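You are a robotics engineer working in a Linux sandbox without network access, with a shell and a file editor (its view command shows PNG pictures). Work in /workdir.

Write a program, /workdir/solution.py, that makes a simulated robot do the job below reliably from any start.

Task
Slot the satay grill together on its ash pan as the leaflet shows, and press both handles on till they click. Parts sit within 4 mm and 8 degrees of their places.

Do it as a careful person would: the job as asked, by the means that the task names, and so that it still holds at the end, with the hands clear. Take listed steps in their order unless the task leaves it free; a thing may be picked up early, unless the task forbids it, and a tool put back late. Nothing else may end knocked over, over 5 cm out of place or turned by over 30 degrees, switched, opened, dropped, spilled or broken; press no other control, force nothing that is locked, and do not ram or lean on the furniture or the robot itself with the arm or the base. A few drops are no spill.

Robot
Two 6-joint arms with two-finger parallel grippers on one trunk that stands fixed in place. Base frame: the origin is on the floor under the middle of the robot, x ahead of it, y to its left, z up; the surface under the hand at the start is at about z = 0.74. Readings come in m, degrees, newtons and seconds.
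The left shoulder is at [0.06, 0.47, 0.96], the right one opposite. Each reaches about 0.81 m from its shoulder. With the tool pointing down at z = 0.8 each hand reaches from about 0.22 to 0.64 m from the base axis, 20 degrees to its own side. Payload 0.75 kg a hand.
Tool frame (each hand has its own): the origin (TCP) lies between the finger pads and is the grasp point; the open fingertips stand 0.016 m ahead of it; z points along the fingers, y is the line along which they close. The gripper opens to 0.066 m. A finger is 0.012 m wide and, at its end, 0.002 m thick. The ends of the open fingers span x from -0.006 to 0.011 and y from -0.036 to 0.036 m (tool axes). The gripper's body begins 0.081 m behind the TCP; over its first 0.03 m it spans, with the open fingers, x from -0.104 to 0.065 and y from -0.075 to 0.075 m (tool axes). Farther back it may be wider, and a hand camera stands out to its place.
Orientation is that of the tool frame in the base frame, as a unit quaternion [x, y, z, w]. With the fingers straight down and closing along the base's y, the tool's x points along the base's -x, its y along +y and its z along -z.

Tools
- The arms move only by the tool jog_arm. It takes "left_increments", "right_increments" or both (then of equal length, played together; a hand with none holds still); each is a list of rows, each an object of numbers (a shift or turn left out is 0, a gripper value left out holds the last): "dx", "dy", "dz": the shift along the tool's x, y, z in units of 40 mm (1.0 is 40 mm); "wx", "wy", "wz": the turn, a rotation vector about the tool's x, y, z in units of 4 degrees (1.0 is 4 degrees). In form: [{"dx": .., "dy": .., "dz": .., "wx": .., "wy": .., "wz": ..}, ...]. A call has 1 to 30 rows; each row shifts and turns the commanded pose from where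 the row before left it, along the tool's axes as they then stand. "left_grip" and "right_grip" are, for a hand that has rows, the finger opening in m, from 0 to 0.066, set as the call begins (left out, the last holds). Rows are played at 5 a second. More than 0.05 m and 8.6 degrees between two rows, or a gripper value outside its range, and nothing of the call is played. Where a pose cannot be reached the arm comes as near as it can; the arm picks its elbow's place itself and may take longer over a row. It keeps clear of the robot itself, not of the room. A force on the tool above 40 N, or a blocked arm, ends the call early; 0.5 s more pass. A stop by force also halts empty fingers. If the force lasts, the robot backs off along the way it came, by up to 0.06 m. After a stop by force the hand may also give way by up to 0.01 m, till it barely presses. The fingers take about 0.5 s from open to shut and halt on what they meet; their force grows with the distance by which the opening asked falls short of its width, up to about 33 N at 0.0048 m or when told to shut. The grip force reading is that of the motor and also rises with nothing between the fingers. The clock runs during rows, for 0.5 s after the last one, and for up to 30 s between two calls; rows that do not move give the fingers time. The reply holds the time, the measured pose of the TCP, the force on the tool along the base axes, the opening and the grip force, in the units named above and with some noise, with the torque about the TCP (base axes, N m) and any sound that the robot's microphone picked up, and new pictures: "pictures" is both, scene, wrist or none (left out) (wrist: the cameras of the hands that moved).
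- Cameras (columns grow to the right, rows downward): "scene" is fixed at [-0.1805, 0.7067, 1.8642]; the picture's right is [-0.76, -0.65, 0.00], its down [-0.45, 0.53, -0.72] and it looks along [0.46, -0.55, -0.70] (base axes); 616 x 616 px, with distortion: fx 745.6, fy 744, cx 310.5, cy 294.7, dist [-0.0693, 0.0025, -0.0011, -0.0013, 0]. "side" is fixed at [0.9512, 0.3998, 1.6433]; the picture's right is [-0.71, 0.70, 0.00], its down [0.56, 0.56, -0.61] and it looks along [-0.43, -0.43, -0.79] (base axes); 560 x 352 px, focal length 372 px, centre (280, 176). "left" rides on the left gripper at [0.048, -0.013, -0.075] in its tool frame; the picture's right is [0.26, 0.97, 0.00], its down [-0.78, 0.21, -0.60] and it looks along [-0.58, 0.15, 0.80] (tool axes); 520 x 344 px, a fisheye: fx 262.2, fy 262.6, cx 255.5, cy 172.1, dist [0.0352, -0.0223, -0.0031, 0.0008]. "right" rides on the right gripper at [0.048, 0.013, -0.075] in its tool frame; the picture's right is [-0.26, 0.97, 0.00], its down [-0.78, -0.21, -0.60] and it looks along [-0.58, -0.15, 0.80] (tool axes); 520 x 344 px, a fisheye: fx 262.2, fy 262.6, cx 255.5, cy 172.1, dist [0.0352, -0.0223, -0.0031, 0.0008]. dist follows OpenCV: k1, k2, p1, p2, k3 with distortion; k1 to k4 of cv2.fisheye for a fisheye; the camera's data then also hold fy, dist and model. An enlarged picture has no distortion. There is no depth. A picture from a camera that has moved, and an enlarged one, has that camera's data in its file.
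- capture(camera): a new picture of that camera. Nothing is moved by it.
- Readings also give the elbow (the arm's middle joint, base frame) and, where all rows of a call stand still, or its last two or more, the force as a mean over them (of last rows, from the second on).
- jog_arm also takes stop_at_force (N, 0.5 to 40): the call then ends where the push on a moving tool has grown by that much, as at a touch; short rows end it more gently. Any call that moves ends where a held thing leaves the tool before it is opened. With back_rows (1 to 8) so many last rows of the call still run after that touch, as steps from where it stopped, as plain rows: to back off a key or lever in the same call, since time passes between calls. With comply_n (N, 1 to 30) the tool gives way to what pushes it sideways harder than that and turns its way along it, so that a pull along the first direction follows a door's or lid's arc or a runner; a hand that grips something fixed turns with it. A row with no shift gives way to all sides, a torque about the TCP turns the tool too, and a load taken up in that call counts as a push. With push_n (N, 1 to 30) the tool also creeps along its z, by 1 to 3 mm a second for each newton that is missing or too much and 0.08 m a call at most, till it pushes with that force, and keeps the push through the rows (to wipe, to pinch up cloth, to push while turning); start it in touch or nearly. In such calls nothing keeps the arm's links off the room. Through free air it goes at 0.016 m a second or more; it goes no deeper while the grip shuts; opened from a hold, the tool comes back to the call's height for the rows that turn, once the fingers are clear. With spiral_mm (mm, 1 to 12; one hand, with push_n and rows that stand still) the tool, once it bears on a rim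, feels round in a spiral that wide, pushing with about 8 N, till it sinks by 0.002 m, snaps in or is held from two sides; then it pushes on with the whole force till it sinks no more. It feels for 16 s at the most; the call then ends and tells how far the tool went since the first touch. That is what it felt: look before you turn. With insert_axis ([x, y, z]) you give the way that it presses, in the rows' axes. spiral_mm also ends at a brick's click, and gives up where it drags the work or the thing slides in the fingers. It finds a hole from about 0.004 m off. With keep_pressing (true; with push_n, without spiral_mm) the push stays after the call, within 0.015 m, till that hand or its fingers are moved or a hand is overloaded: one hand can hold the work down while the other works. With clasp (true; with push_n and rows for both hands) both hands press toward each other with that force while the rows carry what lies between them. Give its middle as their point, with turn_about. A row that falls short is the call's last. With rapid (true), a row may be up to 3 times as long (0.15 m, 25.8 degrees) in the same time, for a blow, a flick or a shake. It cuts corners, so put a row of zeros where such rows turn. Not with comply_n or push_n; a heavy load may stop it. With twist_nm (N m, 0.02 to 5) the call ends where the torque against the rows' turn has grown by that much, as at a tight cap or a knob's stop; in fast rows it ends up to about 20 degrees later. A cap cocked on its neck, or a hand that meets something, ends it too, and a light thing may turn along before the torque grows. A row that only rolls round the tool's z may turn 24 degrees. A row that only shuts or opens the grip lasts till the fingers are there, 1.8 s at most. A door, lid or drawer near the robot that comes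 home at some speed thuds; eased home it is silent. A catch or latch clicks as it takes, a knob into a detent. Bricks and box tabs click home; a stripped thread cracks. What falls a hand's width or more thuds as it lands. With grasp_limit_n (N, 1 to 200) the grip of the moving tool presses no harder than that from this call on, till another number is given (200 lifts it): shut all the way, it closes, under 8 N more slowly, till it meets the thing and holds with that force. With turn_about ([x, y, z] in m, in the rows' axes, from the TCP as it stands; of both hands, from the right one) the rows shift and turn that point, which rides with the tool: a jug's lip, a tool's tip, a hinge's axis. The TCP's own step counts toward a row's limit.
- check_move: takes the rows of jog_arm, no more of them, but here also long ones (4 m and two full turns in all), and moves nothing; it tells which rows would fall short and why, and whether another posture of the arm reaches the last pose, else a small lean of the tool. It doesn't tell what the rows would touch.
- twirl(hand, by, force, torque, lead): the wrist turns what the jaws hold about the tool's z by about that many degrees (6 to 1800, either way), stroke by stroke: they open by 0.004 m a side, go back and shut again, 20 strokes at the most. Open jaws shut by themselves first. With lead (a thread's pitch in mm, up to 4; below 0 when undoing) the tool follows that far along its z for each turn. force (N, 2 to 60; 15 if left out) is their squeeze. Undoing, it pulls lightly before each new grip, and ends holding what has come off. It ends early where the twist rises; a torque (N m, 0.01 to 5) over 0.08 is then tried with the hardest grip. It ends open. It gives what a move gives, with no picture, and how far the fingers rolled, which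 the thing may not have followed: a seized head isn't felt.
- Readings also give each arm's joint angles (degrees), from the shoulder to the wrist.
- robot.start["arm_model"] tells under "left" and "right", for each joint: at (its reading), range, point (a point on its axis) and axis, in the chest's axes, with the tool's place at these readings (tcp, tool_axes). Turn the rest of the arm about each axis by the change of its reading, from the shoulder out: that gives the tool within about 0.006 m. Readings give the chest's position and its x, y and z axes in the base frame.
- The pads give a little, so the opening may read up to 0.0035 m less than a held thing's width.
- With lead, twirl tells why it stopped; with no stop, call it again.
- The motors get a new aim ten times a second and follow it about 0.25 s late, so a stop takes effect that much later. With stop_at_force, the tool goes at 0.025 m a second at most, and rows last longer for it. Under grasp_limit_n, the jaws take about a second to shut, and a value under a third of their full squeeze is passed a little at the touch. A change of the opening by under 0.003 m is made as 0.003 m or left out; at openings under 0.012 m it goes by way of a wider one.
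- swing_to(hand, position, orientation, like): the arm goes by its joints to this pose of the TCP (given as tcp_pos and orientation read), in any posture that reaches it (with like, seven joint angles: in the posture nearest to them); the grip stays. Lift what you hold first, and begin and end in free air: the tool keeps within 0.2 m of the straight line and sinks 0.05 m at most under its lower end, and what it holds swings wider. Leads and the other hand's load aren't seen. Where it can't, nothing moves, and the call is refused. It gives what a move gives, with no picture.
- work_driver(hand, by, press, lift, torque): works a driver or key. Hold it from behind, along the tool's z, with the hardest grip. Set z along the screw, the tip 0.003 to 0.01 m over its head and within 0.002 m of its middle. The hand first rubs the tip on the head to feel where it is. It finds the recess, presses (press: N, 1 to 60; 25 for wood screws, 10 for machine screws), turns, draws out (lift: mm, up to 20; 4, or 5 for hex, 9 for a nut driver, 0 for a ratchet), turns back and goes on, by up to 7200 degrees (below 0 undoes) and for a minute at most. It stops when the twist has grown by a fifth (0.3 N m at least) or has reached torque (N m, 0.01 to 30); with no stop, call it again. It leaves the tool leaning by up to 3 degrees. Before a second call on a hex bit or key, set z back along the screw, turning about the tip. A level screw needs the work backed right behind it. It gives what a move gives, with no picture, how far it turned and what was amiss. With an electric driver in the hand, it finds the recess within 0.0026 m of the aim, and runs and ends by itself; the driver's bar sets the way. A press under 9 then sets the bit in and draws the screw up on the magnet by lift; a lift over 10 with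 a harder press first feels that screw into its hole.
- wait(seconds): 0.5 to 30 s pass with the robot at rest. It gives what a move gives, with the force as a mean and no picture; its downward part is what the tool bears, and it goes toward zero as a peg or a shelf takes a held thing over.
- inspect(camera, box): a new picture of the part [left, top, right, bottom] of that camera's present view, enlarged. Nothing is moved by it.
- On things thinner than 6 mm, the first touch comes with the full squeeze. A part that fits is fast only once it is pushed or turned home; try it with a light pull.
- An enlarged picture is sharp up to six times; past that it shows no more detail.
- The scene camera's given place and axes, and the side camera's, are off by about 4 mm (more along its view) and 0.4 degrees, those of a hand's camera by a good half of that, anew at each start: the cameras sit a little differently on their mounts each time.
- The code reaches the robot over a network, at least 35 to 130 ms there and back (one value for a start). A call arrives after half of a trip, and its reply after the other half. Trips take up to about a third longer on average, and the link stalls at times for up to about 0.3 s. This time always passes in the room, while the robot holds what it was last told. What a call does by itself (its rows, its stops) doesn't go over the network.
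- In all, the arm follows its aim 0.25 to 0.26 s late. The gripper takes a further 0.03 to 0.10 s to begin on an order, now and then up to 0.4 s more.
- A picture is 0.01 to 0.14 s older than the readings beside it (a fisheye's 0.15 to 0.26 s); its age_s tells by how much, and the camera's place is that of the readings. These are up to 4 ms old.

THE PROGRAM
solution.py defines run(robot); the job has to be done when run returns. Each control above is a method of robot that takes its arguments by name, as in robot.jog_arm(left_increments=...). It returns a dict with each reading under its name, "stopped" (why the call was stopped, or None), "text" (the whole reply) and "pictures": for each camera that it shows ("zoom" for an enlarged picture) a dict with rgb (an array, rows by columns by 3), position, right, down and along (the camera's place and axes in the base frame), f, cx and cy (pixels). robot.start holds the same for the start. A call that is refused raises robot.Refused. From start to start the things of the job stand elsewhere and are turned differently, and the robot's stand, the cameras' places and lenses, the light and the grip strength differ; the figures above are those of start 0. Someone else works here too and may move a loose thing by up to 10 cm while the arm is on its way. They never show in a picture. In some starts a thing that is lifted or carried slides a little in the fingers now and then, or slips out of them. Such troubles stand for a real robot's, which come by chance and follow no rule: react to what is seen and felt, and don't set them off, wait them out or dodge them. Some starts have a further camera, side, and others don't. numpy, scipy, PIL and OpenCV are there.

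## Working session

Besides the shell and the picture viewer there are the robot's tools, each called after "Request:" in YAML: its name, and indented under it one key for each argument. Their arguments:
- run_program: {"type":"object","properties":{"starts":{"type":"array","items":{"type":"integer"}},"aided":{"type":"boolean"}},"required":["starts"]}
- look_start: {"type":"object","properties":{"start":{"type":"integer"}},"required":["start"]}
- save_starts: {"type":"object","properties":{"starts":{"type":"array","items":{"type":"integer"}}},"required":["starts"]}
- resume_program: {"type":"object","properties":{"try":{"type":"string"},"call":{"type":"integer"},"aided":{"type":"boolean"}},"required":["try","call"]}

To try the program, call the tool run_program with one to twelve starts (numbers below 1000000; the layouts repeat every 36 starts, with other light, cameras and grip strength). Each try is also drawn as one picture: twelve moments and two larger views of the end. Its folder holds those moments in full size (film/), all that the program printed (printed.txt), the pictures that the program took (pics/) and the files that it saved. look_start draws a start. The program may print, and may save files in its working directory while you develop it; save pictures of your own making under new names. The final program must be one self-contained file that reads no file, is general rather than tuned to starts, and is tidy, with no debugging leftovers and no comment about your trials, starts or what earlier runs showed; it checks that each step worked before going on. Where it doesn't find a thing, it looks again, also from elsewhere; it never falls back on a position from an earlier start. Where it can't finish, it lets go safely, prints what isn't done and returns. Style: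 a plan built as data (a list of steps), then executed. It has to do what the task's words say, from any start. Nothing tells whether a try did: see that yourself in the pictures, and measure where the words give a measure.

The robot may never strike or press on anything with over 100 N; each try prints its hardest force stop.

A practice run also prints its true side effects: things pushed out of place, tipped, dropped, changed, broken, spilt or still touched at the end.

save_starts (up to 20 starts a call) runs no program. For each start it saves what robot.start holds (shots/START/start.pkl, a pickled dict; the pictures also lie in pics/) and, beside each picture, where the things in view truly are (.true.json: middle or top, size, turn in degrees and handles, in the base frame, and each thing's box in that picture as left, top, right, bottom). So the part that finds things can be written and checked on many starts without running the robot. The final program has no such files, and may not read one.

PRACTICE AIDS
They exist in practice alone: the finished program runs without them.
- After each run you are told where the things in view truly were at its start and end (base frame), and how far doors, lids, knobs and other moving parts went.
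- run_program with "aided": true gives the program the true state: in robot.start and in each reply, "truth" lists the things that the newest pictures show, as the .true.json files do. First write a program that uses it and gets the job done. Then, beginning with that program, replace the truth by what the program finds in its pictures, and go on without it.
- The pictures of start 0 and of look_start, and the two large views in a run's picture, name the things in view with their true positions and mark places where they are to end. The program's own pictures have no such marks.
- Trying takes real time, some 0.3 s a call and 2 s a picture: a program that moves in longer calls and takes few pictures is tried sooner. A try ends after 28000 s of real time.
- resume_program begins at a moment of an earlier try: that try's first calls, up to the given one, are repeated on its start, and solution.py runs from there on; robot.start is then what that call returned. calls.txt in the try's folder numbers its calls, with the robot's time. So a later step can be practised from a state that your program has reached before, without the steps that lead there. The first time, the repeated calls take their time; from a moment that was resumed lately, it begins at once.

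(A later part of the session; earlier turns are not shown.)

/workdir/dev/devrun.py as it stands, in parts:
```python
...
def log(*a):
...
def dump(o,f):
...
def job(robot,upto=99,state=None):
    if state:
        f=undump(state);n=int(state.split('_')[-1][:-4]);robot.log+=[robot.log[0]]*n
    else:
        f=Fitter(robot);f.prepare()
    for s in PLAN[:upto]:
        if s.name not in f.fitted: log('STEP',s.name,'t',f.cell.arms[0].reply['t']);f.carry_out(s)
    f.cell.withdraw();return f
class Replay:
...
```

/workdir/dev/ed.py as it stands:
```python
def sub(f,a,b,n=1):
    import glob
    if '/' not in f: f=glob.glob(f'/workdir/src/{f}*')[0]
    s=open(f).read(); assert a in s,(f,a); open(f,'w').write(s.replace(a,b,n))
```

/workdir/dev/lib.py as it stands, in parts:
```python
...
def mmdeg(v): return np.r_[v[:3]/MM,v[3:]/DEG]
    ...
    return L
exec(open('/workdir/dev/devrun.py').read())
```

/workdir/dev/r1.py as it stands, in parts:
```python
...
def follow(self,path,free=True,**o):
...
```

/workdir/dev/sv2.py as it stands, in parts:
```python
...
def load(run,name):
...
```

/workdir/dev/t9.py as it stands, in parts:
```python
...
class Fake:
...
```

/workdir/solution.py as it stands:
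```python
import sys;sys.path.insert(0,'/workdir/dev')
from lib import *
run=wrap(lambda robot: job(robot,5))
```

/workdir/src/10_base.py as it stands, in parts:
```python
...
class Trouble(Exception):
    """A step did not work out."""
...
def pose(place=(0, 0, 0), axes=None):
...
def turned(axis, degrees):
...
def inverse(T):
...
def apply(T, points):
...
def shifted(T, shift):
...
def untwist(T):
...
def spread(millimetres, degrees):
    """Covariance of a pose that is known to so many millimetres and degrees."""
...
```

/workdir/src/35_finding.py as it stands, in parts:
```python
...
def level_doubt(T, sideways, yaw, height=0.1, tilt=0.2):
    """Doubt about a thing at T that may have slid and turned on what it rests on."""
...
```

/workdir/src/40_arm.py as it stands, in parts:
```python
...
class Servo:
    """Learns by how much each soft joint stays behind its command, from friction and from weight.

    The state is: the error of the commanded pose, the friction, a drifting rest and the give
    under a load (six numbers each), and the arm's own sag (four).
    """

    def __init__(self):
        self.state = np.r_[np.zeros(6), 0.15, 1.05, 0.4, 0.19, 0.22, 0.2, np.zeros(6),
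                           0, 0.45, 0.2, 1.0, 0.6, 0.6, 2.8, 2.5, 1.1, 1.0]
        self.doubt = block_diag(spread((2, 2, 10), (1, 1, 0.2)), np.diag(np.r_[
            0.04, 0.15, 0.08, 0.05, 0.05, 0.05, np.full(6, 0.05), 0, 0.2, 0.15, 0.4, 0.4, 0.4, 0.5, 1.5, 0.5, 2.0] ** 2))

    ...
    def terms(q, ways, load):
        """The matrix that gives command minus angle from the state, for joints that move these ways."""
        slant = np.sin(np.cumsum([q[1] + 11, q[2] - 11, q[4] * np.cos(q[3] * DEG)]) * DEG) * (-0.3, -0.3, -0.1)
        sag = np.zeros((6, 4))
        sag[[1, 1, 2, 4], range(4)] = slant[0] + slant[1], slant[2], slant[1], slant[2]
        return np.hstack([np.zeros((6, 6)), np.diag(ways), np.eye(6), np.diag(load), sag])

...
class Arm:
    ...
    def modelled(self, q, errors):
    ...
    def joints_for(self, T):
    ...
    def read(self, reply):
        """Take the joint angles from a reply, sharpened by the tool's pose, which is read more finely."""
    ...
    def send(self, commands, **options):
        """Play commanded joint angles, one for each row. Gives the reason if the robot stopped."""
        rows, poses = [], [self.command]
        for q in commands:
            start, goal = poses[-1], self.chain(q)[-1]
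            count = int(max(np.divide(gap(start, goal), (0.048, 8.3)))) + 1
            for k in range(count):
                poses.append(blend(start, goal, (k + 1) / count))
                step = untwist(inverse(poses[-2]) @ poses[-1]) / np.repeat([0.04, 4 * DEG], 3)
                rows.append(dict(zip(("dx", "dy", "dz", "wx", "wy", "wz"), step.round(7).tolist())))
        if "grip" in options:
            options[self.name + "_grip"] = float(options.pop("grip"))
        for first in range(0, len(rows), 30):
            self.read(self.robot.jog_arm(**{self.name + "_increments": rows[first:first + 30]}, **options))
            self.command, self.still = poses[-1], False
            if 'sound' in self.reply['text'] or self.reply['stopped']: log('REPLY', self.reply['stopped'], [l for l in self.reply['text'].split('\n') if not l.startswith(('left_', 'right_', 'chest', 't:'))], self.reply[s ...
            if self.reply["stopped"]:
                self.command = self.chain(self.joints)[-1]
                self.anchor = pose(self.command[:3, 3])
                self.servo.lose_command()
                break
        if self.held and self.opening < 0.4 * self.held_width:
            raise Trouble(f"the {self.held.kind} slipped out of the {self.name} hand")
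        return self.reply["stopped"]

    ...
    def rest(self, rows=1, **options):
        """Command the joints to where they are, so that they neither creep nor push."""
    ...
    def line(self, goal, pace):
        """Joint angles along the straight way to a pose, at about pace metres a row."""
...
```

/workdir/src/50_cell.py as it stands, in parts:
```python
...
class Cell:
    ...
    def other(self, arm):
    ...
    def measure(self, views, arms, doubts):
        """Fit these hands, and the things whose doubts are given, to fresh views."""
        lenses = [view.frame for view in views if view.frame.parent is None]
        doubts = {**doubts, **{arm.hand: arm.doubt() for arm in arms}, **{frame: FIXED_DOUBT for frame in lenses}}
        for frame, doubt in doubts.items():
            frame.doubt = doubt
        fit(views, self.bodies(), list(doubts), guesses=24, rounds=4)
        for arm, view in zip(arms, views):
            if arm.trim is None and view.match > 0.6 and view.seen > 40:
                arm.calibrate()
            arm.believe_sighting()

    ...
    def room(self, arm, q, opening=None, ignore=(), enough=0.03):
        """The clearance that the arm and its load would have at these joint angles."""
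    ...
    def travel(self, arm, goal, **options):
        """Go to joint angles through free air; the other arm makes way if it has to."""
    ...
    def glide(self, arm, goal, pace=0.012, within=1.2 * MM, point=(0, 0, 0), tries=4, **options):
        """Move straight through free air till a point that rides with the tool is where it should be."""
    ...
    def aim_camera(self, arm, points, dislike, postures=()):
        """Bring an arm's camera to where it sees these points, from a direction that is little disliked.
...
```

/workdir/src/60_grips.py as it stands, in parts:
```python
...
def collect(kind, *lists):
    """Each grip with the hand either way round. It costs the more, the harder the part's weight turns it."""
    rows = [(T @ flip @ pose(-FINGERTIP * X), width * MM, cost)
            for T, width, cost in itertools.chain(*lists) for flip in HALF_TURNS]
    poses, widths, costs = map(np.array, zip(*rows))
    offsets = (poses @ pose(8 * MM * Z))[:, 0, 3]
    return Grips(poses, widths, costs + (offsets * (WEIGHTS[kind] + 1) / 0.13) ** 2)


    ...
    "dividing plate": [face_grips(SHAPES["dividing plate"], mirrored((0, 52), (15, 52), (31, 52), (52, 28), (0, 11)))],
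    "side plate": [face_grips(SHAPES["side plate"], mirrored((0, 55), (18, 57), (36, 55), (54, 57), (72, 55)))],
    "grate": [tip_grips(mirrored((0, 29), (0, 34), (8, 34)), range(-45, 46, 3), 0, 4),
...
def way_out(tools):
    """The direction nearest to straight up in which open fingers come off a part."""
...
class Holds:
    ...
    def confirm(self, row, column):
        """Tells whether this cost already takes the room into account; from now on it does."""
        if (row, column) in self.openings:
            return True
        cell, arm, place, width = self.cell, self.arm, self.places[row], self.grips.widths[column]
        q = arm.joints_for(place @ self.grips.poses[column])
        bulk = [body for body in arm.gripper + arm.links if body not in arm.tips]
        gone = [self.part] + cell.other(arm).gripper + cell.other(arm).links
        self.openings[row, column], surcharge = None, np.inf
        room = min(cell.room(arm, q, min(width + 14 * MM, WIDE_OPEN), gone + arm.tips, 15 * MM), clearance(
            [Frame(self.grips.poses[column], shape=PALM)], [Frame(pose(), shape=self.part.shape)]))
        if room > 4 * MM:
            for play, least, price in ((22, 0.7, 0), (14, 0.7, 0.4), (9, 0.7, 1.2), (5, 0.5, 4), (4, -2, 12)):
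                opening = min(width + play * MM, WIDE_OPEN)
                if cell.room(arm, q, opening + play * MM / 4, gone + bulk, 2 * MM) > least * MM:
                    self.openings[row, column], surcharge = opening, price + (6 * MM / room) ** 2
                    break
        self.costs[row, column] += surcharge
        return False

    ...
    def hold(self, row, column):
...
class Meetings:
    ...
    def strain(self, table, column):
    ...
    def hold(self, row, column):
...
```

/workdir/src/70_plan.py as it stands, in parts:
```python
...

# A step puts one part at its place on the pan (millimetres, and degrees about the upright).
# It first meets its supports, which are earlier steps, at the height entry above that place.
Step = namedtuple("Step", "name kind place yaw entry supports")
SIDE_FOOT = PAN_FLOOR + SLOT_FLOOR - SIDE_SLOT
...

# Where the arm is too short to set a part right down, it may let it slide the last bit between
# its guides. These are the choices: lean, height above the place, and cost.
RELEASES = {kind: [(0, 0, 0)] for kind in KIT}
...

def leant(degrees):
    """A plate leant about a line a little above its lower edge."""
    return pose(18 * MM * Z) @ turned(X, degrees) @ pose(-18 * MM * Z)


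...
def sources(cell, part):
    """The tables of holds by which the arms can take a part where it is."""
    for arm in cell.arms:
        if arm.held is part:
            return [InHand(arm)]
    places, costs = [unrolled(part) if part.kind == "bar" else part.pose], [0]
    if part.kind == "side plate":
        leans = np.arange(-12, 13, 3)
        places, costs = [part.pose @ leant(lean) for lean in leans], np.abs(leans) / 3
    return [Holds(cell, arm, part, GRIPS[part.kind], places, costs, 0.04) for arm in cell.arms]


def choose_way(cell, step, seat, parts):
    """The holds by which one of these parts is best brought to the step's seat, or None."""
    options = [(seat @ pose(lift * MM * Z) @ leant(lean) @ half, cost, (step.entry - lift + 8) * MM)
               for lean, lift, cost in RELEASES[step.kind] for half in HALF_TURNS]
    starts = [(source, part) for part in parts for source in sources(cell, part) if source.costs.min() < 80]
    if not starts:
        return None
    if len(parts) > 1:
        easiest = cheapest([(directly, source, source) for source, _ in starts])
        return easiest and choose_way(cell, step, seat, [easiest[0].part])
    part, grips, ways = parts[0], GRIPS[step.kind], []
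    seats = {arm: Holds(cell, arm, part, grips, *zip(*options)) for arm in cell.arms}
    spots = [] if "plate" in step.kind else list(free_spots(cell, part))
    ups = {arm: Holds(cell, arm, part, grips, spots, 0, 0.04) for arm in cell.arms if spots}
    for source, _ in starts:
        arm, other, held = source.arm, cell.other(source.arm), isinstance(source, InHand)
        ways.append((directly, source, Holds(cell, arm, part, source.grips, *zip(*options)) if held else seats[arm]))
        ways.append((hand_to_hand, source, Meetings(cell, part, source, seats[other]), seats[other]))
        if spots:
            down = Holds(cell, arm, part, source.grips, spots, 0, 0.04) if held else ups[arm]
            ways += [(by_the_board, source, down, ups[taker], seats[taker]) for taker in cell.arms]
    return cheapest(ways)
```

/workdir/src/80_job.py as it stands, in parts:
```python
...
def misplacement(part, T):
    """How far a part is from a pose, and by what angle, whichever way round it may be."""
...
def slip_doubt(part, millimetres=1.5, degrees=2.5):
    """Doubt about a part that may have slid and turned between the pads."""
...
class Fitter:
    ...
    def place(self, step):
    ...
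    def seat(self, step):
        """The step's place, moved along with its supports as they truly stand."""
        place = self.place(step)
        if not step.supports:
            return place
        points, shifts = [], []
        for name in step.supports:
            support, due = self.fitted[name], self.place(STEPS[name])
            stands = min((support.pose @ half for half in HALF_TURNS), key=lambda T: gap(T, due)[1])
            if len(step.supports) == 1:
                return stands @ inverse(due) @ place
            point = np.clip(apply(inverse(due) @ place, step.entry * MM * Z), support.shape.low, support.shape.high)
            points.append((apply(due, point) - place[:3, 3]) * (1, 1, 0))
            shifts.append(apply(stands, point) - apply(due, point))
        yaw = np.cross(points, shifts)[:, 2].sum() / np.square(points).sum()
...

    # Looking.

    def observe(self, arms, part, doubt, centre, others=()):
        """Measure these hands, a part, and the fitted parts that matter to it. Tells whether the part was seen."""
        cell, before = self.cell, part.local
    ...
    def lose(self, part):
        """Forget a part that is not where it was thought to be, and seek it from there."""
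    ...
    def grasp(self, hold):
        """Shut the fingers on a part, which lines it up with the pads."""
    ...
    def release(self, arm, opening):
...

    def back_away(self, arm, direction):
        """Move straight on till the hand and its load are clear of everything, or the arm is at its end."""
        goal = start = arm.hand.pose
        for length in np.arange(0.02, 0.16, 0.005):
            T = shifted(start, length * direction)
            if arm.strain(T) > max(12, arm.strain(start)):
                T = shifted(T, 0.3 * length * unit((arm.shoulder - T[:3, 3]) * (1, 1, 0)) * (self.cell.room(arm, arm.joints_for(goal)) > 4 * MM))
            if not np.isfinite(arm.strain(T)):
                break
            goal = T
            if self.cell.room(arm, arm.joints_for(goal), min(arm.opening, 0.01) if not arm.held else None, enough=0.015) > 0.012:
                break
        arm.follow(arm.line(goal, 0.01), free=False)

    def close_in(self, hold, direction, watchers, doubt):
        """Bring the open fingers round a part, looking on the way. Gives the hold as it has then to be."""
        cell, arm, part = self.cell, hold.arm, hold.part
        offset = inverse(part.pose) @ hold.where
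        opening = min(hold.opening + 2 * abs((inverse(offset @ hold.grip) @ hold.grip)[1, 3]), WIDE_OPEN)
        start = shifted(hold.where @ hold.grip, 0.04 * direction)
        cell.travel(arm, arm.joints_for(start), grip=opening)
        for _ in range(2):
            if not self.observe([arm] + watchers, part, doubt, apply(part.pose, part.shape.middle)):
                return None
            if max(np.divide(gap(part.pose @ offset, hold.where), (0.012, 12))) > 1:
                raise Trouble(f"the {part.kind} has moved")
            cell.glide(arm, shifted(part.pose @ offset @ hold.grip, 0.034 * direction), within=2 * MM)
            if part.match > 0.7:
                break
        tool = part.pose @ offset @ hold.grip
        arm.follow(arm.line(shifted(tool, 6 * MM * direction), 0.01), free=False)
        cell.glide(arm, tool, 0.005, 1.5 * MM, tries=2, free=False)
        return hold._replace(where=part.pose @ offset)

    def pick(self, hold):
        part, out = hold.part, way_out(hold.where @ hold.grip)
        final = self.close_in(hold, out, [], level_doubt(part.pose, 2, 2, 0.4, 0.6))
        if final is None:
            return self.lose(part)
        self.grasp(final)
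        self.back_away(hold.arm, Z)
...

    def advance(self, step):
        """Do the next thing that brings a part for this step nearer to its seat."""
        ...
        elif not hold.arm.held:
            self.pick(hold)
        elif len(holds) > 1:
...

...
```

```bash
cd /workdir; python3 - <<'EOF'
import sys,re;sys.path.insert(0,'dev')
from ed import sub
# servo: load dependent friction of the shoulder
sub('40','''under a load (six numbers each), and the arm's own sag (four).''','''under a load (six numbers each), the arm's own sag (four), and how the shoulder's friction
    grows with what it bears.''')
sub('40',"0.15, 1.05, 0.4, 0.19, 0.22, 0.2, np.zeros(6),","0.15, 1.15, 0.4, 0.17, 0.22, 0.17, np.zeros(6),")
sub('40',"0, 0.45, 0.2, 1.0, 0.6, 0.6, 2.8, 2.5, 1.1, 1.0]","0, 0.3, 0.2, 0.6, 0.6, 0.6, 2.8, 2.5, 1.1, 1.0, 0.085]")
sub('40',"0, 0.2, 0.15, 0.4, 0.4, 0.4, 0.5, 1.5, 0.5, 2.0] ** 2))","0, 0.08, 0.1, 0.3, 0.3, 0.3, 0.5, 1.5, 0.5, 2.0, 0.025] ** 2))")
sub('40',"        return np.hstack([np.zeros((6, 6)), np.diag(ways), np.eye(6), np.diag(load), sag])","        binding = np.eye(6)[1] * ways * (abs(slant @ (19, 13, 7) + load[1]) - 7)\n        return np.c_[np.zeros((6, 6)), np.diag(ways), np.eye(6), np.diag(load), sag, binding]")
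sub('50',"        for frame, doubt in doubts.items():\n            frame.doubt = doubt\n","        for frame, doubt in doubts.items():\n            frame.doubt = doubt\n        for arm in arms:\n            arm.hand.local = arm.modelled(arm.joints, arm.errors)\n")
sub('40',"if 'sound' in self.reply['text'] or self.reply['stopped']: log('REPLY', self.reply['stopped'], [l for l in self.reply['text'].split('\\n') if not l.startswith(('left_', 'right_', 'chest', 't:'))], self.reply[self.name + '_force'])","log_reply(self)")
open('dev/devrun.py','a').write('''def log_reply(a):
    x=[l[:260] for l in a.reply['text'].split('\\n') if l and not l.startswith(('left','right','chest','t:','stops so far'))]
    if x: log('REPLY',x,a.reply[a.name+'_force'])
''')
# plan
s=open('src/70_plan.py').read()
s=s.replace('''# A step puts one part at its place on the pan (millimetres, and degrees about the upright).
# It first meets its supports, which are earlier steps, at the height entry above that place.
Step = namedtuple("Step", "name kind place yaw entry supports")''','''# A step puts one part at its place on the pan (millimetres, and degrees about the upright),
# into or onto its supports, which are earlier steps.
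Step = namedtuple("Step", "name kind place yaw supports")''')
s=re.sub(r'(Step\(".*\), \d+), (\d+|HANDLE_SLOT), ',r'\1, ',s)
s=s.replace('''
# Where the arm is too short''','''
# How each kind goes in: the height above its place at which it first meets its guides, the heights
# at which to check that it has not caught on an edge, and how far to wiggle it if it has.
Entry = namedtuple("Entry", "height checks wiggle")
ENTRIES = {"end plate": Entry(14, (4,), (0, 2.2)), "dividing plate": Entry(14, (4,), (0, 2.2)),
           "side plate": Entry(60, (53, 40, 28, 14), (1.5, 1.5)), "grate": Entry(84, (79, 71, 57, 38, 18), (2.2, 2.2)),
           "bar": Entry(5, (), (0, 2)), "handle": Entry(HANDLE_SLOT, (HANDLE_SLOT - 4,), (1, 2.5))}

# Where the arm is too short''')
s=s.replace("(step.entry - lift + 8)","(ENTRIES[step.kind].height - lift + 10)")
s=s.replace("pose(18 * MM * Z) @ turned(X, degrees) @ pose(-18 * MM * Z)","pose(height * MM * Z) @ turned(X, degrees) @ pose(-height * MM * Z)").replace("def leant(degrees):","def leant(degrees, height):").replace("a line a little above its lower edge","a line at this height above its lower edge").replace("part.pose @ leant(lean)","part.pose @ leant(lean, 10)").replace("@ leant(lean) @ half","@ leant(lean, SIDE_SLOT + 4) @ half")
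open('src/70_plan.py','w').write(s)
sub('60',"costs + (offsets * (WEIGHTS[kind] + 1) / 0.13) ** 2)","costs + (offsets / 0.06) ** 2 + (offsets * WEIGHTS[kind] / 0.075) ** 4)")
sub('60',"((22, 0.7, 0), (14,","((28, 0.7, 0), (21, 0.7, 0.1), (14,")
sub('60',"(18, 57), (36, 55), (54, 57), (72, 55)","(18, 57), (27, 56), (36, 55), (45, 56), (54, 57)")
sub('60',"poses @ pose(8 * MM * Z)","poses @ pose(12 * MM * Z + FINGERTIP * X)")
s=open('src/80_job.py').read()
a=s.index("    def back_away(");b=s.index("    def advance(")
s=s[:a]+'''    def back_away(self, arm, direction):
        """Move straight on till the hand and its load are clear of everything, or the arm is at its end."""
        goal = start = arm.hand.pose
        for length in np.arange(0.004, 0.16, 0.004):
            T = shifted(start, length * direction)
            if arm.strain(T) > max(12, arm.strain(start)):
                break
            goal = T
            if all(self.cell.room(arm, arm.joints_for(T), opening, enough=0.02) >= 0.02 for opening in (0, None)):
                break
        arm.follow(arm.line(goal, 0.01), free=False)

    def close_in(self, hold, direction, watchers, doubt):
        """Bring the open fingers round a part, looking on the way. Gives the hold as it has then to be."""
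        cell, arm, part = self.cell, hold.arm, hold.part
        offset = inverse(part.pose) @ hold.where
        opening = min(hold.opening + 2 * abs((inverse(offset @ hold.grip) @ hold.grip)[1, 3]), WIDE_OPEN)
        cell.travel(arm, arm.joints_for(shifted(hold.where @ hold.grip, 0.045 * direction)), grip=opening)
        if not self.observe([arm] + watchers, part, doubt, apply(part.pose, part.shape.middle)):
            return None
        tool = part.pose @ offset @ hold.grip
        if max(np.divide(gap(tool, hold.where @ hold.grip), (0.008, 6))) > 1 + 2 * len(watchers):
            raise Trouble(f"the {part.kind} has moved")
        cell.glide(arm, shifted(tool, 0.033 * direction), within=3 * MM)
        arm.follow(arm.line(shifted(tool, 8 * MM * direction), 0.01), free=False)
        cell.glide(arm, tool, 0.005, 2 * MM, tries=2, free=False)
        return hold._replace(where=part.pose @ offset)

    def pick(self, step, hold):
        part, out = hold.part, way_out(hold.where @ hold.grip)
        final = self.close_in(hold, out, [], level_doubt(part.pose, 2, 2, 0.4, 0.6))
        if final is None:
            return self.lose(part)
        self.grasp(final)
        if not self.engaged(step, part):
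            self.back_away(hold.arm, Z)

    def hand_over(self, hold):
        cell, part, taker = self.cell, hold.part, hold.arm
        giver = cell.other(taker)
        cell.travel(giver, giver.joints_for(hold.where @ inverse(part.local)))
        giver.rest()
        final = self.close_in(hold._replace(where=part.pose), -(part.pose @ hold.grip)[:3, 2], [giver], slip_doubt(part))
        if final is None:
            raise Trouble(f"the {part.kind} is not seen in the {giver.name} hand")
        self.grasp(final)
        self.release(giver, giver.held_width + 0.022)
        self.back_away(giver, -giver.hand.pose[:3, 2])

    def lower(self, arm, goal, entry):
        """Let the held part down to the goal, and wiggle it where it catches. Tells whether it got there."""
        part = arm.held

        def tool(x, y, height):
            return shifted(goal @ pose((x * MM, y * MM, 0)), height * MM * Z) @ inverse(part.local)

        def above(height):
            log('  down', round(height), mmdeg(untwist(inverse(goal) @ part.pose)), arm.reply[arm.name + '_force'])
            return (part.pose[2, 3] - goal[2, 3]) / MM - max(height, 0)

        for height in [h for h in entry.checks if 2 < h < (part.pose - goal)[2, 3] / MM] + [-1.5]:
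            arm.follow(arm.line(tool(0, 0, height), 0.004), free=False)
            for size in (1, 1.5):
                if above(height) > 2.2:
                    phases = np.linspace(0, 4 * np.pi, 27)[1:]
                    loops = np.c_[np.cos(phases), np.sin(phases)] * np.minimum(1.6 * np.sin(phases / 4), 1)[:, None]
                    arm.follow([arm.joints_for(tool(*xy, height - size)) for xy in loops * entry.wiggle * size], free=False)
                else:
                    break
            else:
                if above(height) > 2.2:
                    return False
        return True

    def put_down(self, hold):
        cell, arm, part = self.cell, hold.arm, hold.part
        cell.travel(arm, arm.joints_for(shifted(hold.where, 0.025 * Z) @ hold.grip))
        self.observe([arm], part, slip_doubt(part), part.pose[:3, 3])
        self.lower(arm, hold.where, Entry(0, (8,), (0, 0)))
        self.release(arm, hold.opening)
        part.local = hold.where
        self.back_away(arm, way_out(arm.hand.pose))

    def put_in(self, step, hold):
        """Bring the held part over its seat, line it up by sight, let it down, and let go."""
        cell, arm, part = self.cell, hold.arm, hold.part
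        watcher, offset, entry = cell.other(arm), inverse(self.seat(step)) @ hold.where, ENTRIES[step.kind]
        entry = Entry(entry.height - offset[2, 3] / MM, np.subtract(entry.checks, offset[2, 3] / MM), entry.wiggle)
        mouth = entry.height * MM * Z
        if not self.engaged(step, part):
            cell.travel(arm, arm.joints_for(shifted(hold.where, mouth + 0.013 * Z) @ hold.grip))
            arm.rest()
        lower_edges = apply(part.pose, part.shape.skin[part.shape.skin[:, 2] < 0.02][::4])
        arms = [arm, watcher][:1 + cell.aim_camera(watcher, lower_edges, lambda d: 5 * (d[:, 2] - 0.6) ** 2,
                                                   [arm.joints_for(hold.where @ hold.grip)])]
        for attempt in range(5):
            self.observe(arms, part, slip_doubt(part), hold.where[:3, 3] + mouth, step.supports)
            slid = max(np.divide(gap(inverse(part.local), hold.grip), (0.008, 6)))
            goal = self.seat(step) @ offset
            if not self.engaged(step, part):
                if slid > 1:
                    raise Trouble(f"the {part.kind} has slid in the fingers")
                cell.glide(arm, shifted(goal, mouth + 4 * MM * Z) @ inverse(part.local), 0.005, 2 * MM, part.local[:3, 3], 2)
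            if step.kind == "handle": dump((self, step, hold, goal, arms), f'handle_{len(_R[0].log) - 1}.pkl')
            if self.lower(arm, goal, entry):
                break
            arm.follow(arm.line(shifted(arm.hand.pose, 0.01 * Z), 0.005), free=False)
        else:
            raise Trouble(f"the {step.name} does not go in")
        arm.rest(2)
        self.release(arm, hold.opening)
        part.local = min((self.seat(step) @ half for half in HALF_TURNS), key=lambda T: gap(T, goal)[1])
        self.back_away(arm, way_out(arm.hand.pose))
        if not self.observe(arms, part, spread(1.5, 1.5), apply(part.pose, part.shape.middle), step.supports):
            return self.lose(part)
        distance, angle = misplacement(part, self.place(step))
        log('PLACED', step.name, '%.1f mm %.1f deg' % (distance / MM, angle), mmdeg(untwist(inverse(cell.pan.pose) @ part.pose))[:3])
        if distance < 2.5 * MM and angle < 4:
            self.fitted[step.name], self.work = part, None

'''+s[b:]
s=s.replace("self.pick(hold)","self.pick(step, hold)").replace("step.entry * MM * Z","ENTRIES[step.kind].height * MM * Z")
s=s.replace('''    # Looking.
''','''    def engaged(self, step, part):
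        """Tells whether a part is already between the guides of the step's seat."""
        x, y, z = (apply(inverse(self.place(step)) @ part.pose, part.shape.middle) - part.shape.middle) / MM
        return np.hypot(x, y) < 8 and -3 < z < ENTRIES[step.kind].height - 3.5 and misplacement(part, self.place(step))[1] < 9

    # Looking.
''')
open('src/80_job.py','w').write(s)
EOF
sed -i 's/job(robot,5)/job(robot,12)/' solution.py
sed -i "s/    f.cell.withdraw();return f/    dump(f,f'state_{len(robot.log)-1}.pkl');f.cell.withdraw();return f/" dev/devrun.py
cat > dev/s.sh <<'EOF'
#!/bin/bash
# summary of runs: dev/s.sh 009
for d in /workdir/runs/$1*; do echo "== $d"; grep -a "${2:-PLACED\|TROUBLE\|REPLY\|LOST\|Error\|Trouble}" $d/printed.txt | sed 's/\[(.*trim.*//' | tr -s ' ' | cut -c1-${3:-150}; done
EOF
chmod +x dev/s.sh; python3 dev/t9.py 3 | grep -A1 'plate$' | cut -c1-200 | tail -4
```

```text
far side plate
[0 1s] way hand_to_hand 30.1 l#4 c0.5 lean30 at(18,57) w3/31 s560 n6 | r#181 c0.6 lean50 at(-27,56) w3/25 s547 n1 | r#8 c26.4 lean51 at(-27,56) w3/31 s592 n22
near side plate
[0 1s] way hand_to_hand 10.6 l#0 c6.7 lean41 at(27,56) w3/31 s573 n5 | r#207 c0.6 lean40 at(-18,57) w3/25 s534 n1 | r#0 c0.8 lean40 at(-18,57) w3/31 s554 n17
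```

Request:
run_program:
  starts: [7,0,5,3]
  aided: true

```text
start 7: the program ran to its end; ended at 370 s after 274 calls; force stops 0; side effects: none; picture: runs/009_start7/film.png
truly, at the start (base frame, m): end plate middle [0.39, 0.13, 0.802], turned -90.0 degrees; end plate middle [0.39, 0.27, 0.802], turned -90.0 degrees; dividing plate middle [0.39, 0.2, 0.781], turned -90.0 degrees; side plate middle [0.572, 0.215, 0.784], turned -90.0 degrees; side plate middle [0.512, 0.215, 0.784], turned -90.0 degrees; charcoal grate middle [0.536, -0.279, 0.773], turned -172.0 degrees; charcoal grate middle [0.589, -0.508, 0.769], turned -32.0 degrees; grill bar middle [0.325, -0.237, 0.754], turned -83.0 degrees; grill bar middle [0.394, -0.281, 0.754], turned -90.0 degrees; grill bar middle [0.384, -0.332, 0.754], turned 87.0 degrees; grill bar middle [0.394, -0.357, 0.754], turned -90.0 degrees; grill bar middle [0.394, -0.395, 0.754], turned -90.0 degrees; wooden handle middle [0.443, -0.51, 0.761], turned 178.0 degrees; wooden handle middle [0.34, -0.458, 0.762], turned 35.0 degrees; grill kitting board middle [0.46, -0.075, 0.753], turned -90.0 degrees; ash pan middle [0.475, -0.075, 0.76], turned -90.0 degrees
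truly, at the end (base frame, m): end plate middle [0.475, 0.025, 0.808], turned 90.0 degrees; end plate middle [0.476, -0.175, 0.808], turned 90.0 degrees; dividing plate middle [0.387, 0.2, 0.781], turned -90.0 degrees; side plate middle [0.572, 0.215, 0.784], turned -90.0 degrees; side plate middle [0.512, 0.215, 0.784], turned -90.0 degrees; charcoal grate middle [0.536, -0.279, 0.773], turned -172.0 degrees; charcoal grate middle [0.589, -0.508, 0.769], turned -32.0 degrees; grill bar middle [0.325, -0.237, 0.754], turned -83.0 degrees; grill bar middle [0.394, -0.281, 0.754], turned -90.0 degrees; grill bar middle [0.384, -0.332, 0.754], turned 87.0 degrees; grill bar middle [0.394, -0.357, 0.754], turned -90.0 degrees; grill bar middle [0.394, -0.395, 0.754], turned -90.0 degrees; wooden handle middle [0.443, -0.51, 0.761], turned 178.0 degrees; wooden handle middle [0.34, -0.458, 0.762], turned 35.0 degrees; green work t-shirt middle [0.643, 0.492, 0.784], its own corners (two of the hem, then the upper outer ends) [[0.737, 0.5, 0.743], [0.633, 0.474, 0.742], [0.724, 0.621, 0.752], [0.712, 0.433, 0.741]], the middle of its top edge [0.533, 0.524, 0.745], 12% lying open

start 0: the program ran to its end; ended at 776 s after 442 calls; force stops 11, the hardest at 40 N; side effects: satay fire1 is still touched; picture: runs/009_start0/film.png
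truly, at the start (base frame, m): end plate middle [0.44, 0.18, 0.802], turned -90.0 degrees; end plate middle [0.44, 0.32, 0.802], turned -90.0 degrees; dividing plate middle [0.44, 0.25, 0.781], turned -90.0 degrees; side plate middle [0.622, 0.265, 0.784], turned -90.0 degrees; side plate middle [0.562, 0.265, 0.784], turned -90.0 degrees; charcoal grate middle [0.598, -0.24, 0.773], turned -90.0 degrees; charcoal grate middle [0.684, -0.38, 0.769], turned -121.0 degrees; grill bar middle [0.444, -0.193, 0.754], turned -90.0 degrees; grill bar middle [0.444, -0.231, 0.754], turned -90.0 degrees; grill bar middle [0.339, -0.202, 0.746], turned -5.0 degrees; grill bar middle [0.444, -0.307, 0.754], turned -90.0 degrees; grill bar middle [0.444, -0.345, 0.754], turned -90.0 degrees; wooden handle middle [0.479, -0.429, 0.762], turned 98.0 degrees; wooden handle middle [0.361, -0.412, 0.762], turned -125.0 degrees; ash pan middle [0.525, -0.025, 0.76], turned -90.0 degrees; grill kitting board middle [0.51, -0.025, 0.753], turned -90.0 degrees
truly, at the end (base frame, m): end plate middle [0.527, -0.124, 0.808], turned 90.0 degrees; end plate middle [0.527, 0.076, 0.808], turned 90.0 degrees; dividing plate middle [0.527, -0.024, 0.787], turned 90.0 degrees; side plate middle [0.48, -0.024, 0.806], turned -90.0 degrees; side plate middle [0.575, -0.024, 0.806], turned -90.0 degrees; charcoal grate middle [0.527, -0.073, 0.779], turned -90.0 degrees; charcoal grate middle [0.529, 0.032, 0.941], turned -92.0 degrees; grill bar middle [0.445, -0.192, 0.754], turned -90.0 degrees; grill bar middle [0.445, -0.23, 0.754], turned -90.0 degrees; grill bar middle [0.342, -0.202, 0.744], turned -6.0 degrees; grill bar middle [0.445, -0.306, 0.754], turned -90.0 degrees; grill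 bar middle [0.445, -0.344, 0.754], turned -90.0 degrees; wooden handle middle [0.48, -0.428, 0.762], turned 98.0 degrees; wooden handle middle [0.362, -0.411, 0.762], turned -125.0 degrees; ash pan middle [0.527, -0.024, 0.76], turned -90.0 degrees; grill kitting board middle [0.511, -0.024, 0.753], turned -90.0 degrees

start 5: the program ran to its end; ended at 87 s after 61 calls; force stops 0; side effects: none; picture: runs/009_start5/film.png
truly, at the start (base frame, m): end plate middle [0.44, 0.18, 0.802], turned -90.0 degrees; end plate middle [0.44, 0.32, 0.802], turned -90.0 degrees; dividing plate middle [0.44, 0.25, 0.781], turned -90.0 degrees; side plate middle [0.622, 0.265, 0.784], turned -90.0 degrees; side plate middle [0.562, 0.265, 0.784], turned -90.0 degrees; charcoal grate middle [0.598, -0.24, 0.773], turned -90.0 degrees; charcoal grate middle [0.569, -0.383, 0.773], turned -173.0 degrees; grill bar middle [0.444, -0.193, 0.754], turned -90.0 degrees; grill bar middle [0.444, -0.231, 0.754], turned -90.0 degrees; grill bar middle [0.444, -0.269, 0.754], turned -90.0 degrees; grill bar middle [0.394, -0.295, 0.754], turned -90.0 degrees; grill bar middle [0.339, -0.186, 0.75], turned -15.0 degrees; wooden handle middle [0.425, -0.356, 0.762], turned 53.0 degrees; wooden handle middle [0.493, -0.486, 0.751], turned -125.0 degrees; grill kitting board middle [0.51, -0.025, 0.753], turned -90.0 degrees; ash pan middle [0.525, -0.025, 0.76], turned -90.0 degrees
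truly, at the end (base frame, m): end plate middle [0.44, 0.18, 0.802], turned -90.0 degrees; end plate middle [0.44, 0.32, 0.802], turned -90.0 degrees; dividing plate middle [0.44, 0.25, 0.781], turned -90.0 degrees; side plate middle [0.622, 0.265, 0.784], turned -90.0 degrees; side plate middle [0.562, 0.265, 0.784], turned -90.0 degrees; charcoal grate middle [0.598, -0.24, 0.773], turned -90.0 degrees; charcoal grate middle [0.569, -0.383, 0.773], turned -173.0 degrees; grill bar middle [0.444, -0.193, 0.754], turned -90.0 degrees; grill bar middle [0.444, -0.231, 0.754], turned -90.0 degrees; grill bar middle [0.444, -0.269, 0.754], turned -90.0 degrees; grill bar middle [0.394, -0.295, 0.754], turned -90.0 degrees; grill bar middle [0.339, -0.186, 0.75], turned -15.0 degrees; wooden handle middle [0.425, -0.356, 0.762], turned 53.0 degrees; wooden handle middle [0.493, -0.486, 0.751], turned -125.0 degrees

start 3: the program ran to its end; ended at 586 s after 356 calls; force stops 14, the hardest at 40 N; side effects: satay side0 is still touched; picture: runs/009_start3/film.png
truly, at the start (base frame, m): end plate middle [0.49, 0.18, 0.802], turned -90.0 degrees; end plate middle [0.49, 0.32, 0.802], turned -90.0 degrees; dividing plate middle [0.49, 0.25, 0.781], turned -90.0 degrees; side plate middle [0.672, 0.265, 0.784], turned -90.0 degrees; side plate middle [0.612, 0.265, 0.784], turned -90.0 degrees; charcoal grate middle [0.614, -0.24, 0.773], turned -114.0 degrees; charcoal grate middle [0.686, -0.397, 0.773], turned -73.0 degrees; grill bar middle [0.456, -0.19, 0.754], turned 36.0 degrees; grill bar middle [0.719, -0.201, 0.754], turned -3.0 degrees; grill bar middle [0.476, -0.28, 0.754], turned -88.0 degrees; grill bar middle [0.447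, -0.305, 0.754], turned 89.0 degrees; grill bar middle [0.494, -0.345, 0.754], turned -90.0 degrees; wooden handle middle [0.56, -0.423, 0.762], turned 110.0 degrees; wooden handle middle [0.458, -0.469, 0.759], turned -30.0 degrees; grill kitting board middle [0.56, -0.025, 0.753], turned -90.0 degrees; ash pan middle [0.575, -0.025, 0.76], turned -90.0 degrees
truly, at the end (base frame, m): end plate middle [0.568, -0.122, 0.808], turned 91.0 degrees; end plate middle [0.563, 0.078, 0.808], turned 91.0 degrees; dividing plate middle [0.565, -0.022, 0.787], turned 91.0 degrees; side plate middle [0.53, -0.019, 0.874], turned -92.0 degrees; side plate middle [0.612, -0.022, 0.806], turned -89.0 degrees; charcoal grate middle [0.609, -0.236, 0.773], turned -112.0 degrees; charcoal grate middle [0.684, -0.392, 0.773], turned -71.0 degrees; grill bar middle [0.45, -0.19, 0.754], turned 38.0 degrees; grill bar middle [0.713, -0.195, 0.754], turned -2.0 degrees; grill bar middle [0.472, -0.279, 0.754], turned -87.0 degrees; grill bar middle [0.443, -0.305, 0.754], turned 91.0 degrees; grill bar middle [0.491, -0.344, 0.754], turned -89.0 degrees; wooden handle middle [0.559, -0.42, 0.762], turned 112.0 degrees; wooden handle middle [0.457, -0.469, 0.759], turned -30.0 degrees; ash pan middle [0.565, -0.022, 0.76], turned -89.0 degrees; grill kitting board middle [0.55, -0.022, 0.753], turned -89.0 degrees
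```

```bash
cd /workdir; dev/s.sh 009 'PLACED\|TROUBLE\|LOST\|Error\|Trouble:' 120; grep -av '^$' runs/009_start5/printed.txt | tail -7 | cut -c1-160; grep -av '^$' runs/009_start0/printed.txt | sed -n '/STEP far side/,$p' | grep -av 'glide\|aim' | sed 's/\[(.*trim.*//; s/stopped in row \([0-9]*\).*\] \[/STOP \1 [/; s/stopped in row.*/STOP/' | tr -s ' ' | cut -c1-130 | head -75
```

```text
== /workdir/runs/009_start0
[116 341s] PLACED right end plate 0.4 mm 0.3 deg [ 0.15 -100.09 5.75]
[126 362s] TROUBLE the end plate slipped out of the left hand
[128 367s] LOST end plate
[190 537s] PLACED left end plate 0.7 mm 0.1 deg [ 0.59 99.65 5.75]
[236 659s] PLACED dividing plate 0.7 mm 0.2 deg [-0.51 -0.21 5.61]
[285 783s] PLACED far side plate 0.3 mm 0.1 deg [46.88 0.18 21.82]
[320 873s] PLACED near side plate 0.4 mm 0.1 deg [-47.33 -0.01 21.74]
[356 945s] PLACED right grate 0.8 mm 0.2 deg [ 0.59 -49.41 5.73]
[427 1303s] TROUBLE the left grate does not go in
[435 1325s] TROUBLE the grate has slid in the fingers
[440 1349s] TROUBLE the right arm is held up
[442 1366s] TROUBLE the right arm finds no free way
lib.Trouble: the right arm finds no free way
== /workdir/runs/009_start3
[102 249s] PLACED right end plate 4.4 mm 5.4 deg [ 0.84 -99.48 6.05]
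[128 315s] PLACED right end plate 0.6 mm 0.1 deg [ 0.57 -99.82 5.82]
[160 392s] PLACED left end plate 0.9 mm 0.1 deg [ -0.69 100.62 5.9 ]
[206 512s] PLACED dividing plate 0.6 mm 0.1 deg [-0.5 0.26 5.83]
[254 627s] PLACED far side plate 0.9 mm 0.3 deg [46.59 0.76 21.89]
[270 668s] TROUBLE the left arm is held up
[275 684s] TROUBLE the left arm is held up
[280 706s] TROUBLE the left arm is held up
[356 1084s] TROUBLE the near side plate does not go in
lib.Trouble: the near side plate does not go in
== /workdir/runs/009_start5
lib.Trouble: the right arm is held up
== /workdir/runs/009_start7
[103 260s] PLACED right end plate 4.2 mm 5.4 deg [ -0.09 -99.27 6.12]
[127 322s] PLACED right end plate 0.6 mm 0.3 deg [ 0.51 -99.82 5.78]
[158 396s] PLACED left end plate 4.0 mm 5.3 deg [ -0.67 100.82 5.91]
[182 453s] PLACED left end plate 0.6 mm 0.3 deg [ -0.35 100.01 5.59]
[192 473s] TROUBLE the dividing plate slipped out of the left hand
[194 476s] LOST dividing plate
[274 598s] TROUBLE no dividing plate can be brought to its place
[274 598s] TROUBLE no dividing plate can be brought to its place
[274 598s] TROUBLE no dividing plate can be brought to its place
lib.Trouble: no dividing plate can be brought to its place
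    ~~~~~~~~~~~~~~~^^^^^^^^^^^^^^^^^^^^^^
  File "/workdir/src/50_cell.py", line 247, in aim_camera
    self.travel(arm, joints[choice])
    ~~~~~~~~~~~^^^^^^^^^^^^^^^^^^^^^
  File "/workdir/src/50_cell.py", line 203, in travel
    raise Trouble(f"the {arm.name} arm is held up")
lib.Trouble: the right arm is held up
[236 659s] STEP far side plate t 378.7
[236 660s] way hand_to_hand 9.3 l#4 c1.1 lean40 at(27,56) w3/31 s512 n6 | r#207 c0.2 lean40 at(-27,56) w3/25 s491 n1 | r#0 c5.5 le
[238 668s] travel left 41 err [-0.08 0.04 0.01 -0.42 -0.28 -0.23] 
[242 672s] see side plate 97 0.87 [ 0.1 0. -0.16 -0.04 -0.04 0. ] 
[246 679s] grasp left side plate 2.8 [ 0.19 -0.43 0.19 0.1 0.03 0.06]
[247 683s] way hand_to_hand 8.2 r#0 c0.2 lean40 at(-27,56) w3/25 s491 n1 | r#0 c5.5 lean40 at(-27,56) w3/31 s583 n22
[249 696s] travel left 16 err [ 0.05 -0.21 0.22 -0.42 -0.3 0.14] 
[252 710s] travel right 37 err [ 0.25 -0.04 -0.09 -0.19 -0.36 0.32] 
[257 715s] see side plate 136 0.93 [-0.76 -0.05 -0.51 0.03 -0.07 -0.03] 
[261 724s] grasp right side plate 2.5999999999999996 [ 0.15 0.29 -0.47 0.2 0.36 0.32]
[263 730s] way directly 5.8 r#0 c5.8 lean40 at(-27,56) w3/31 s584 n2
[264 734s] travel right 11 err [-0.14 0.72 -1.23 -0.04 0.59 -0.31] 
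[266 743s] travel left 28 err [ 0.08 0.17 -0.15 0.59 0.33 -0.08] 
[271 748s] see side plate 163 0.94 [ 0.07 0.28 0.44 0.2 0.1 -0.08] 
[273 755s] down 53 [-0.22 0.8 49.09 0.3 0.31 0.14] [5.1, 3.1, 0.9]
[274 758s] down 40 [ 0.1 0.07 37.62 0.08 0.24 0.13] [0.4, 0.5, 0.9]
[275 762s] down 28 [-0.53 -0.13 26.42 0.08 0.15 -0.05] [3.6, 2.0, 1.7]
[276 767s] down 14 [-1.11 0.2 10.37 0.17 0.3 -0.04] [-19.7, -11.1, -0.5]
[277 771s] down -2 [ 0.94 -0.24 -0.38 0.21 -0.28 -0.12] [7.5, 3.6, 4.2]
[285 782s] see side plate 156 0.88 [ 0.51 0.13 -0.17 0.03 0.01 0.02] 
[285 783s] PLACED far side plate 0.3 mm 0.1 deg [46.88 0.18 21.82]
[285 783s] STEP near side plate t 454.9
[285 783s] way directly 3.4 l#3 c2.5 lean30 at(18,57) w3/31 s566 n7 | l#0 c0.9 lean30 at(18,57) w3/31 s570 n10
[287 793s] travel left 54 err [-0.09 -0.17 0.17 0.35 -0.4 -0.09] 
[291 796s] see side plate 119 0.95 [ 0.1 0.02 -0.14 0.05 -0.04 -0.01] 
[296 804s] grasp left side plate 2.5999999999999996 [-0.8 -0.21 0.68 0.08 -0.05 0.06]
[297 810s] way directly 0.8 l#0 c0.8 lean30 at(18,58) w3/31 s569 n1
[298 818s] travel left 27 err [-0. -0.02 -0.63 -0. 0.08 -0.22] 
[300 828s] travel right 25 err [ 0.15 -0.04 0.16 -0.3 0.66 0.18] 
[305 834s] see side plate 157 0.93 [ 0.08 -0.03 -0.44 -0.1 -0.07 0.12] 
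[308 844s] down 53 [ 0.18 -0.68 53.01 0.06 -0.12 0.18] [2.1, -1.2, 0.6]
[309 847s] down 40 [ 0.82 -0.26 38.94 0.06 -0.2 0.19] [-0.9, 2.1, 1.3]
[310 852s] down 28 [ 0.09 -0.72 29.16 0.06 -0.07 0.3 ] [1.7, -0.9, 0.9]
[311 857s] down 14 [-0.17 -0.4 14.11 0.03 -0.08 0.3 ] [1.5, -1.0, 0.2]
[312 861s] down -2 [-0.54 -0.27 1.15 -0.01 0.08 0.15] [1.2, -1.4, 3.7]
[320 873s] see side plate 164 0.91 [-0.02 -0.12 -0.25 -0. 0.01 0.05] 
[320 873s] PLACED near side plate 0.4 mm 0.1 deg [-47.33 -0.01 21.74]
[320 873s] STEP right grate t 533.2
[320 874s] way directly 4.7 r#0 c0.3 lean15 at(-4,51) w4/32 s562 n1 | r#1 c4.4 lean15 at(-4,51) w4/25 s576 n423
[321 880s] travel right 20 err [ 0.03 -0.13 -0.65 0.26 -0.26 0.24] 
[325 883s] see grate 68 0.96 [0.09 0.11 0.08 0. 0.01 0.03] 
[330 890s] grasp right grate 3.5999999999999996 [ 1.22 1.09 -1.43 -0.54 0.51 -0.07]
[331 894s] way directly 4.5 r#1 c4.5 lean14 at(-3,50) w4/25 s577 n1
[332 899s] travel right 17 err [ 0.07 0.4 -0.39 -0.21 0.06 0.08] 
[335 910s] travel left 31 err [ 0.03 -0.29 0.41 -0.33 0.08 0.33] 
[340 914s] see grate 77 0.87 [-1.04 -0.03 -2.85 -0.02 2.78 -0.03] 
[343 921s] down 79 [-0.4 0.11 78.12 0.02 -0.27 -0.06] [24.6, 20.9, -2.6]
[344 923s] down 71 [ 0.27 -0.2 70.56 0.01 -0.21 -0.17] [24.9, 20.2, -3.6]
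[345 926s] down 57 [ 0.51 -0.81 54.8 -0.57 -0.3 -0.34] [-6.1, -3.7, -0.3]
[346 929s] down 38 [ 0.9 -0.54 35.45 -0.2 -0.22 0.06] [-5.5, -3.8, -8.1]
[347 931s] down 18 [ 0.5 -0.64 16.27 -0.44 -0.45 -0.11] [-11.0, -9.8, -0.5]
[348 934s] down -2 [ 0.02 -0.07 -0.52 -0.23 0.13 -0.15] [12.5, 9.4, 9.5]
[356 945s] see grate 44 0.8 [-0.63 0.84 -0.27 0.22 -0.07 0.1 ] 
[356 945s] PLACED right grate 0.8 mm 0.2 deg [ 0.59 -49.41 5.73]
[356 945s] STEP left grate t 567.1
[356 946s] way directly 6.4 r#0 c2.0 lean45 at(12,50) w4/32 s560 n2 | r#1 c4.4 lean45 at(12,50) w4/25 s575 n15
[359 956s] travel right 32 err [-0.08 -0.15 0.72 0.15 -0.29 -0.55] 
[363 959s] see grate 80 0.84 [ 0.3 0.19 0.2 0.1 0.01 -0.03] 
[367 965s] grasp right grate 3.5999999999999996 [ 0.93 -0.45 -0.05 -0.1 -0.12 0.06]
[368 968s] way directly 4.5 r#1 c4.5 lean45 at(11,51) w4/25 s576 n1
[369 975s] travel right 25 err [ 0.01 -0.11 -0.26 -0.21 0.37 0.19] 
[371 981s] travel left 16 err [ 0.1 0.16 -0.19 0.64 0.44 -0.67] 
[376 986s] see grate 96 0.88 [ 2.99 -0.02 -5.2 -0.05 -3.66 -0.26] 
[378 992s] down 79 [-0.71 1.02 78.99 0.21 -0.06 0.08] [1.3, 0.8, 1.5]
[379 995s] down 71 [-1.36 1.03 72.61 0.1 0.54 -0.26] [-0.1, -0.5, 2.7]
[380 998s] down 57 [-2.76 1.27 67.13 0.06 0.99 -0.17] [-1.2, -4.0, 5.9]
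[381 1012s] down 57 [-2.25 1.66 62.32 0.05 0.63 -0.05] [-17.3, -12.7, 2.8]
[382 1025s] down 57 [ 0.04 1.24 57.3 0.12 -0.02 -0.03] [-17.9, -14.5, 0.0]
[383 1033s] down 38 [-0.07 2.53 47.98 -0.08 0.67 -0.3 ] [-10.3, -11.8, 7.2]
[384 1048s] down 38 [ 1.09 2.52 43.87 -0.23 0.44 -0.35] [-19.7, -16.2, 3.7]
[385 1061s] down 38 [ 1.75 2.51 41.71 -0.41 -0.05 -0.01] [-8.8, -9.4, 5.6]
[391 1071s] see grate 58 0.26 [-1.92 0.25 -1.84 -0.01 1.95 -0.36] 
[392 1077s] down 38 [ 0.52 1.35 43.76 -0.33 0.49 0.06] [-6.1, -7.8, 4.4]
[393 1093s] down 38 [ 0.99 2.13 41.42 -0.31 0.12 -0.23] [-21.3, -16.5, 2.7]
[394 1108s] down 38 [ 0.92 0.67 38.34 -0.1 0.1 -0.05] [-19.3, -14.6, 2.0]
```

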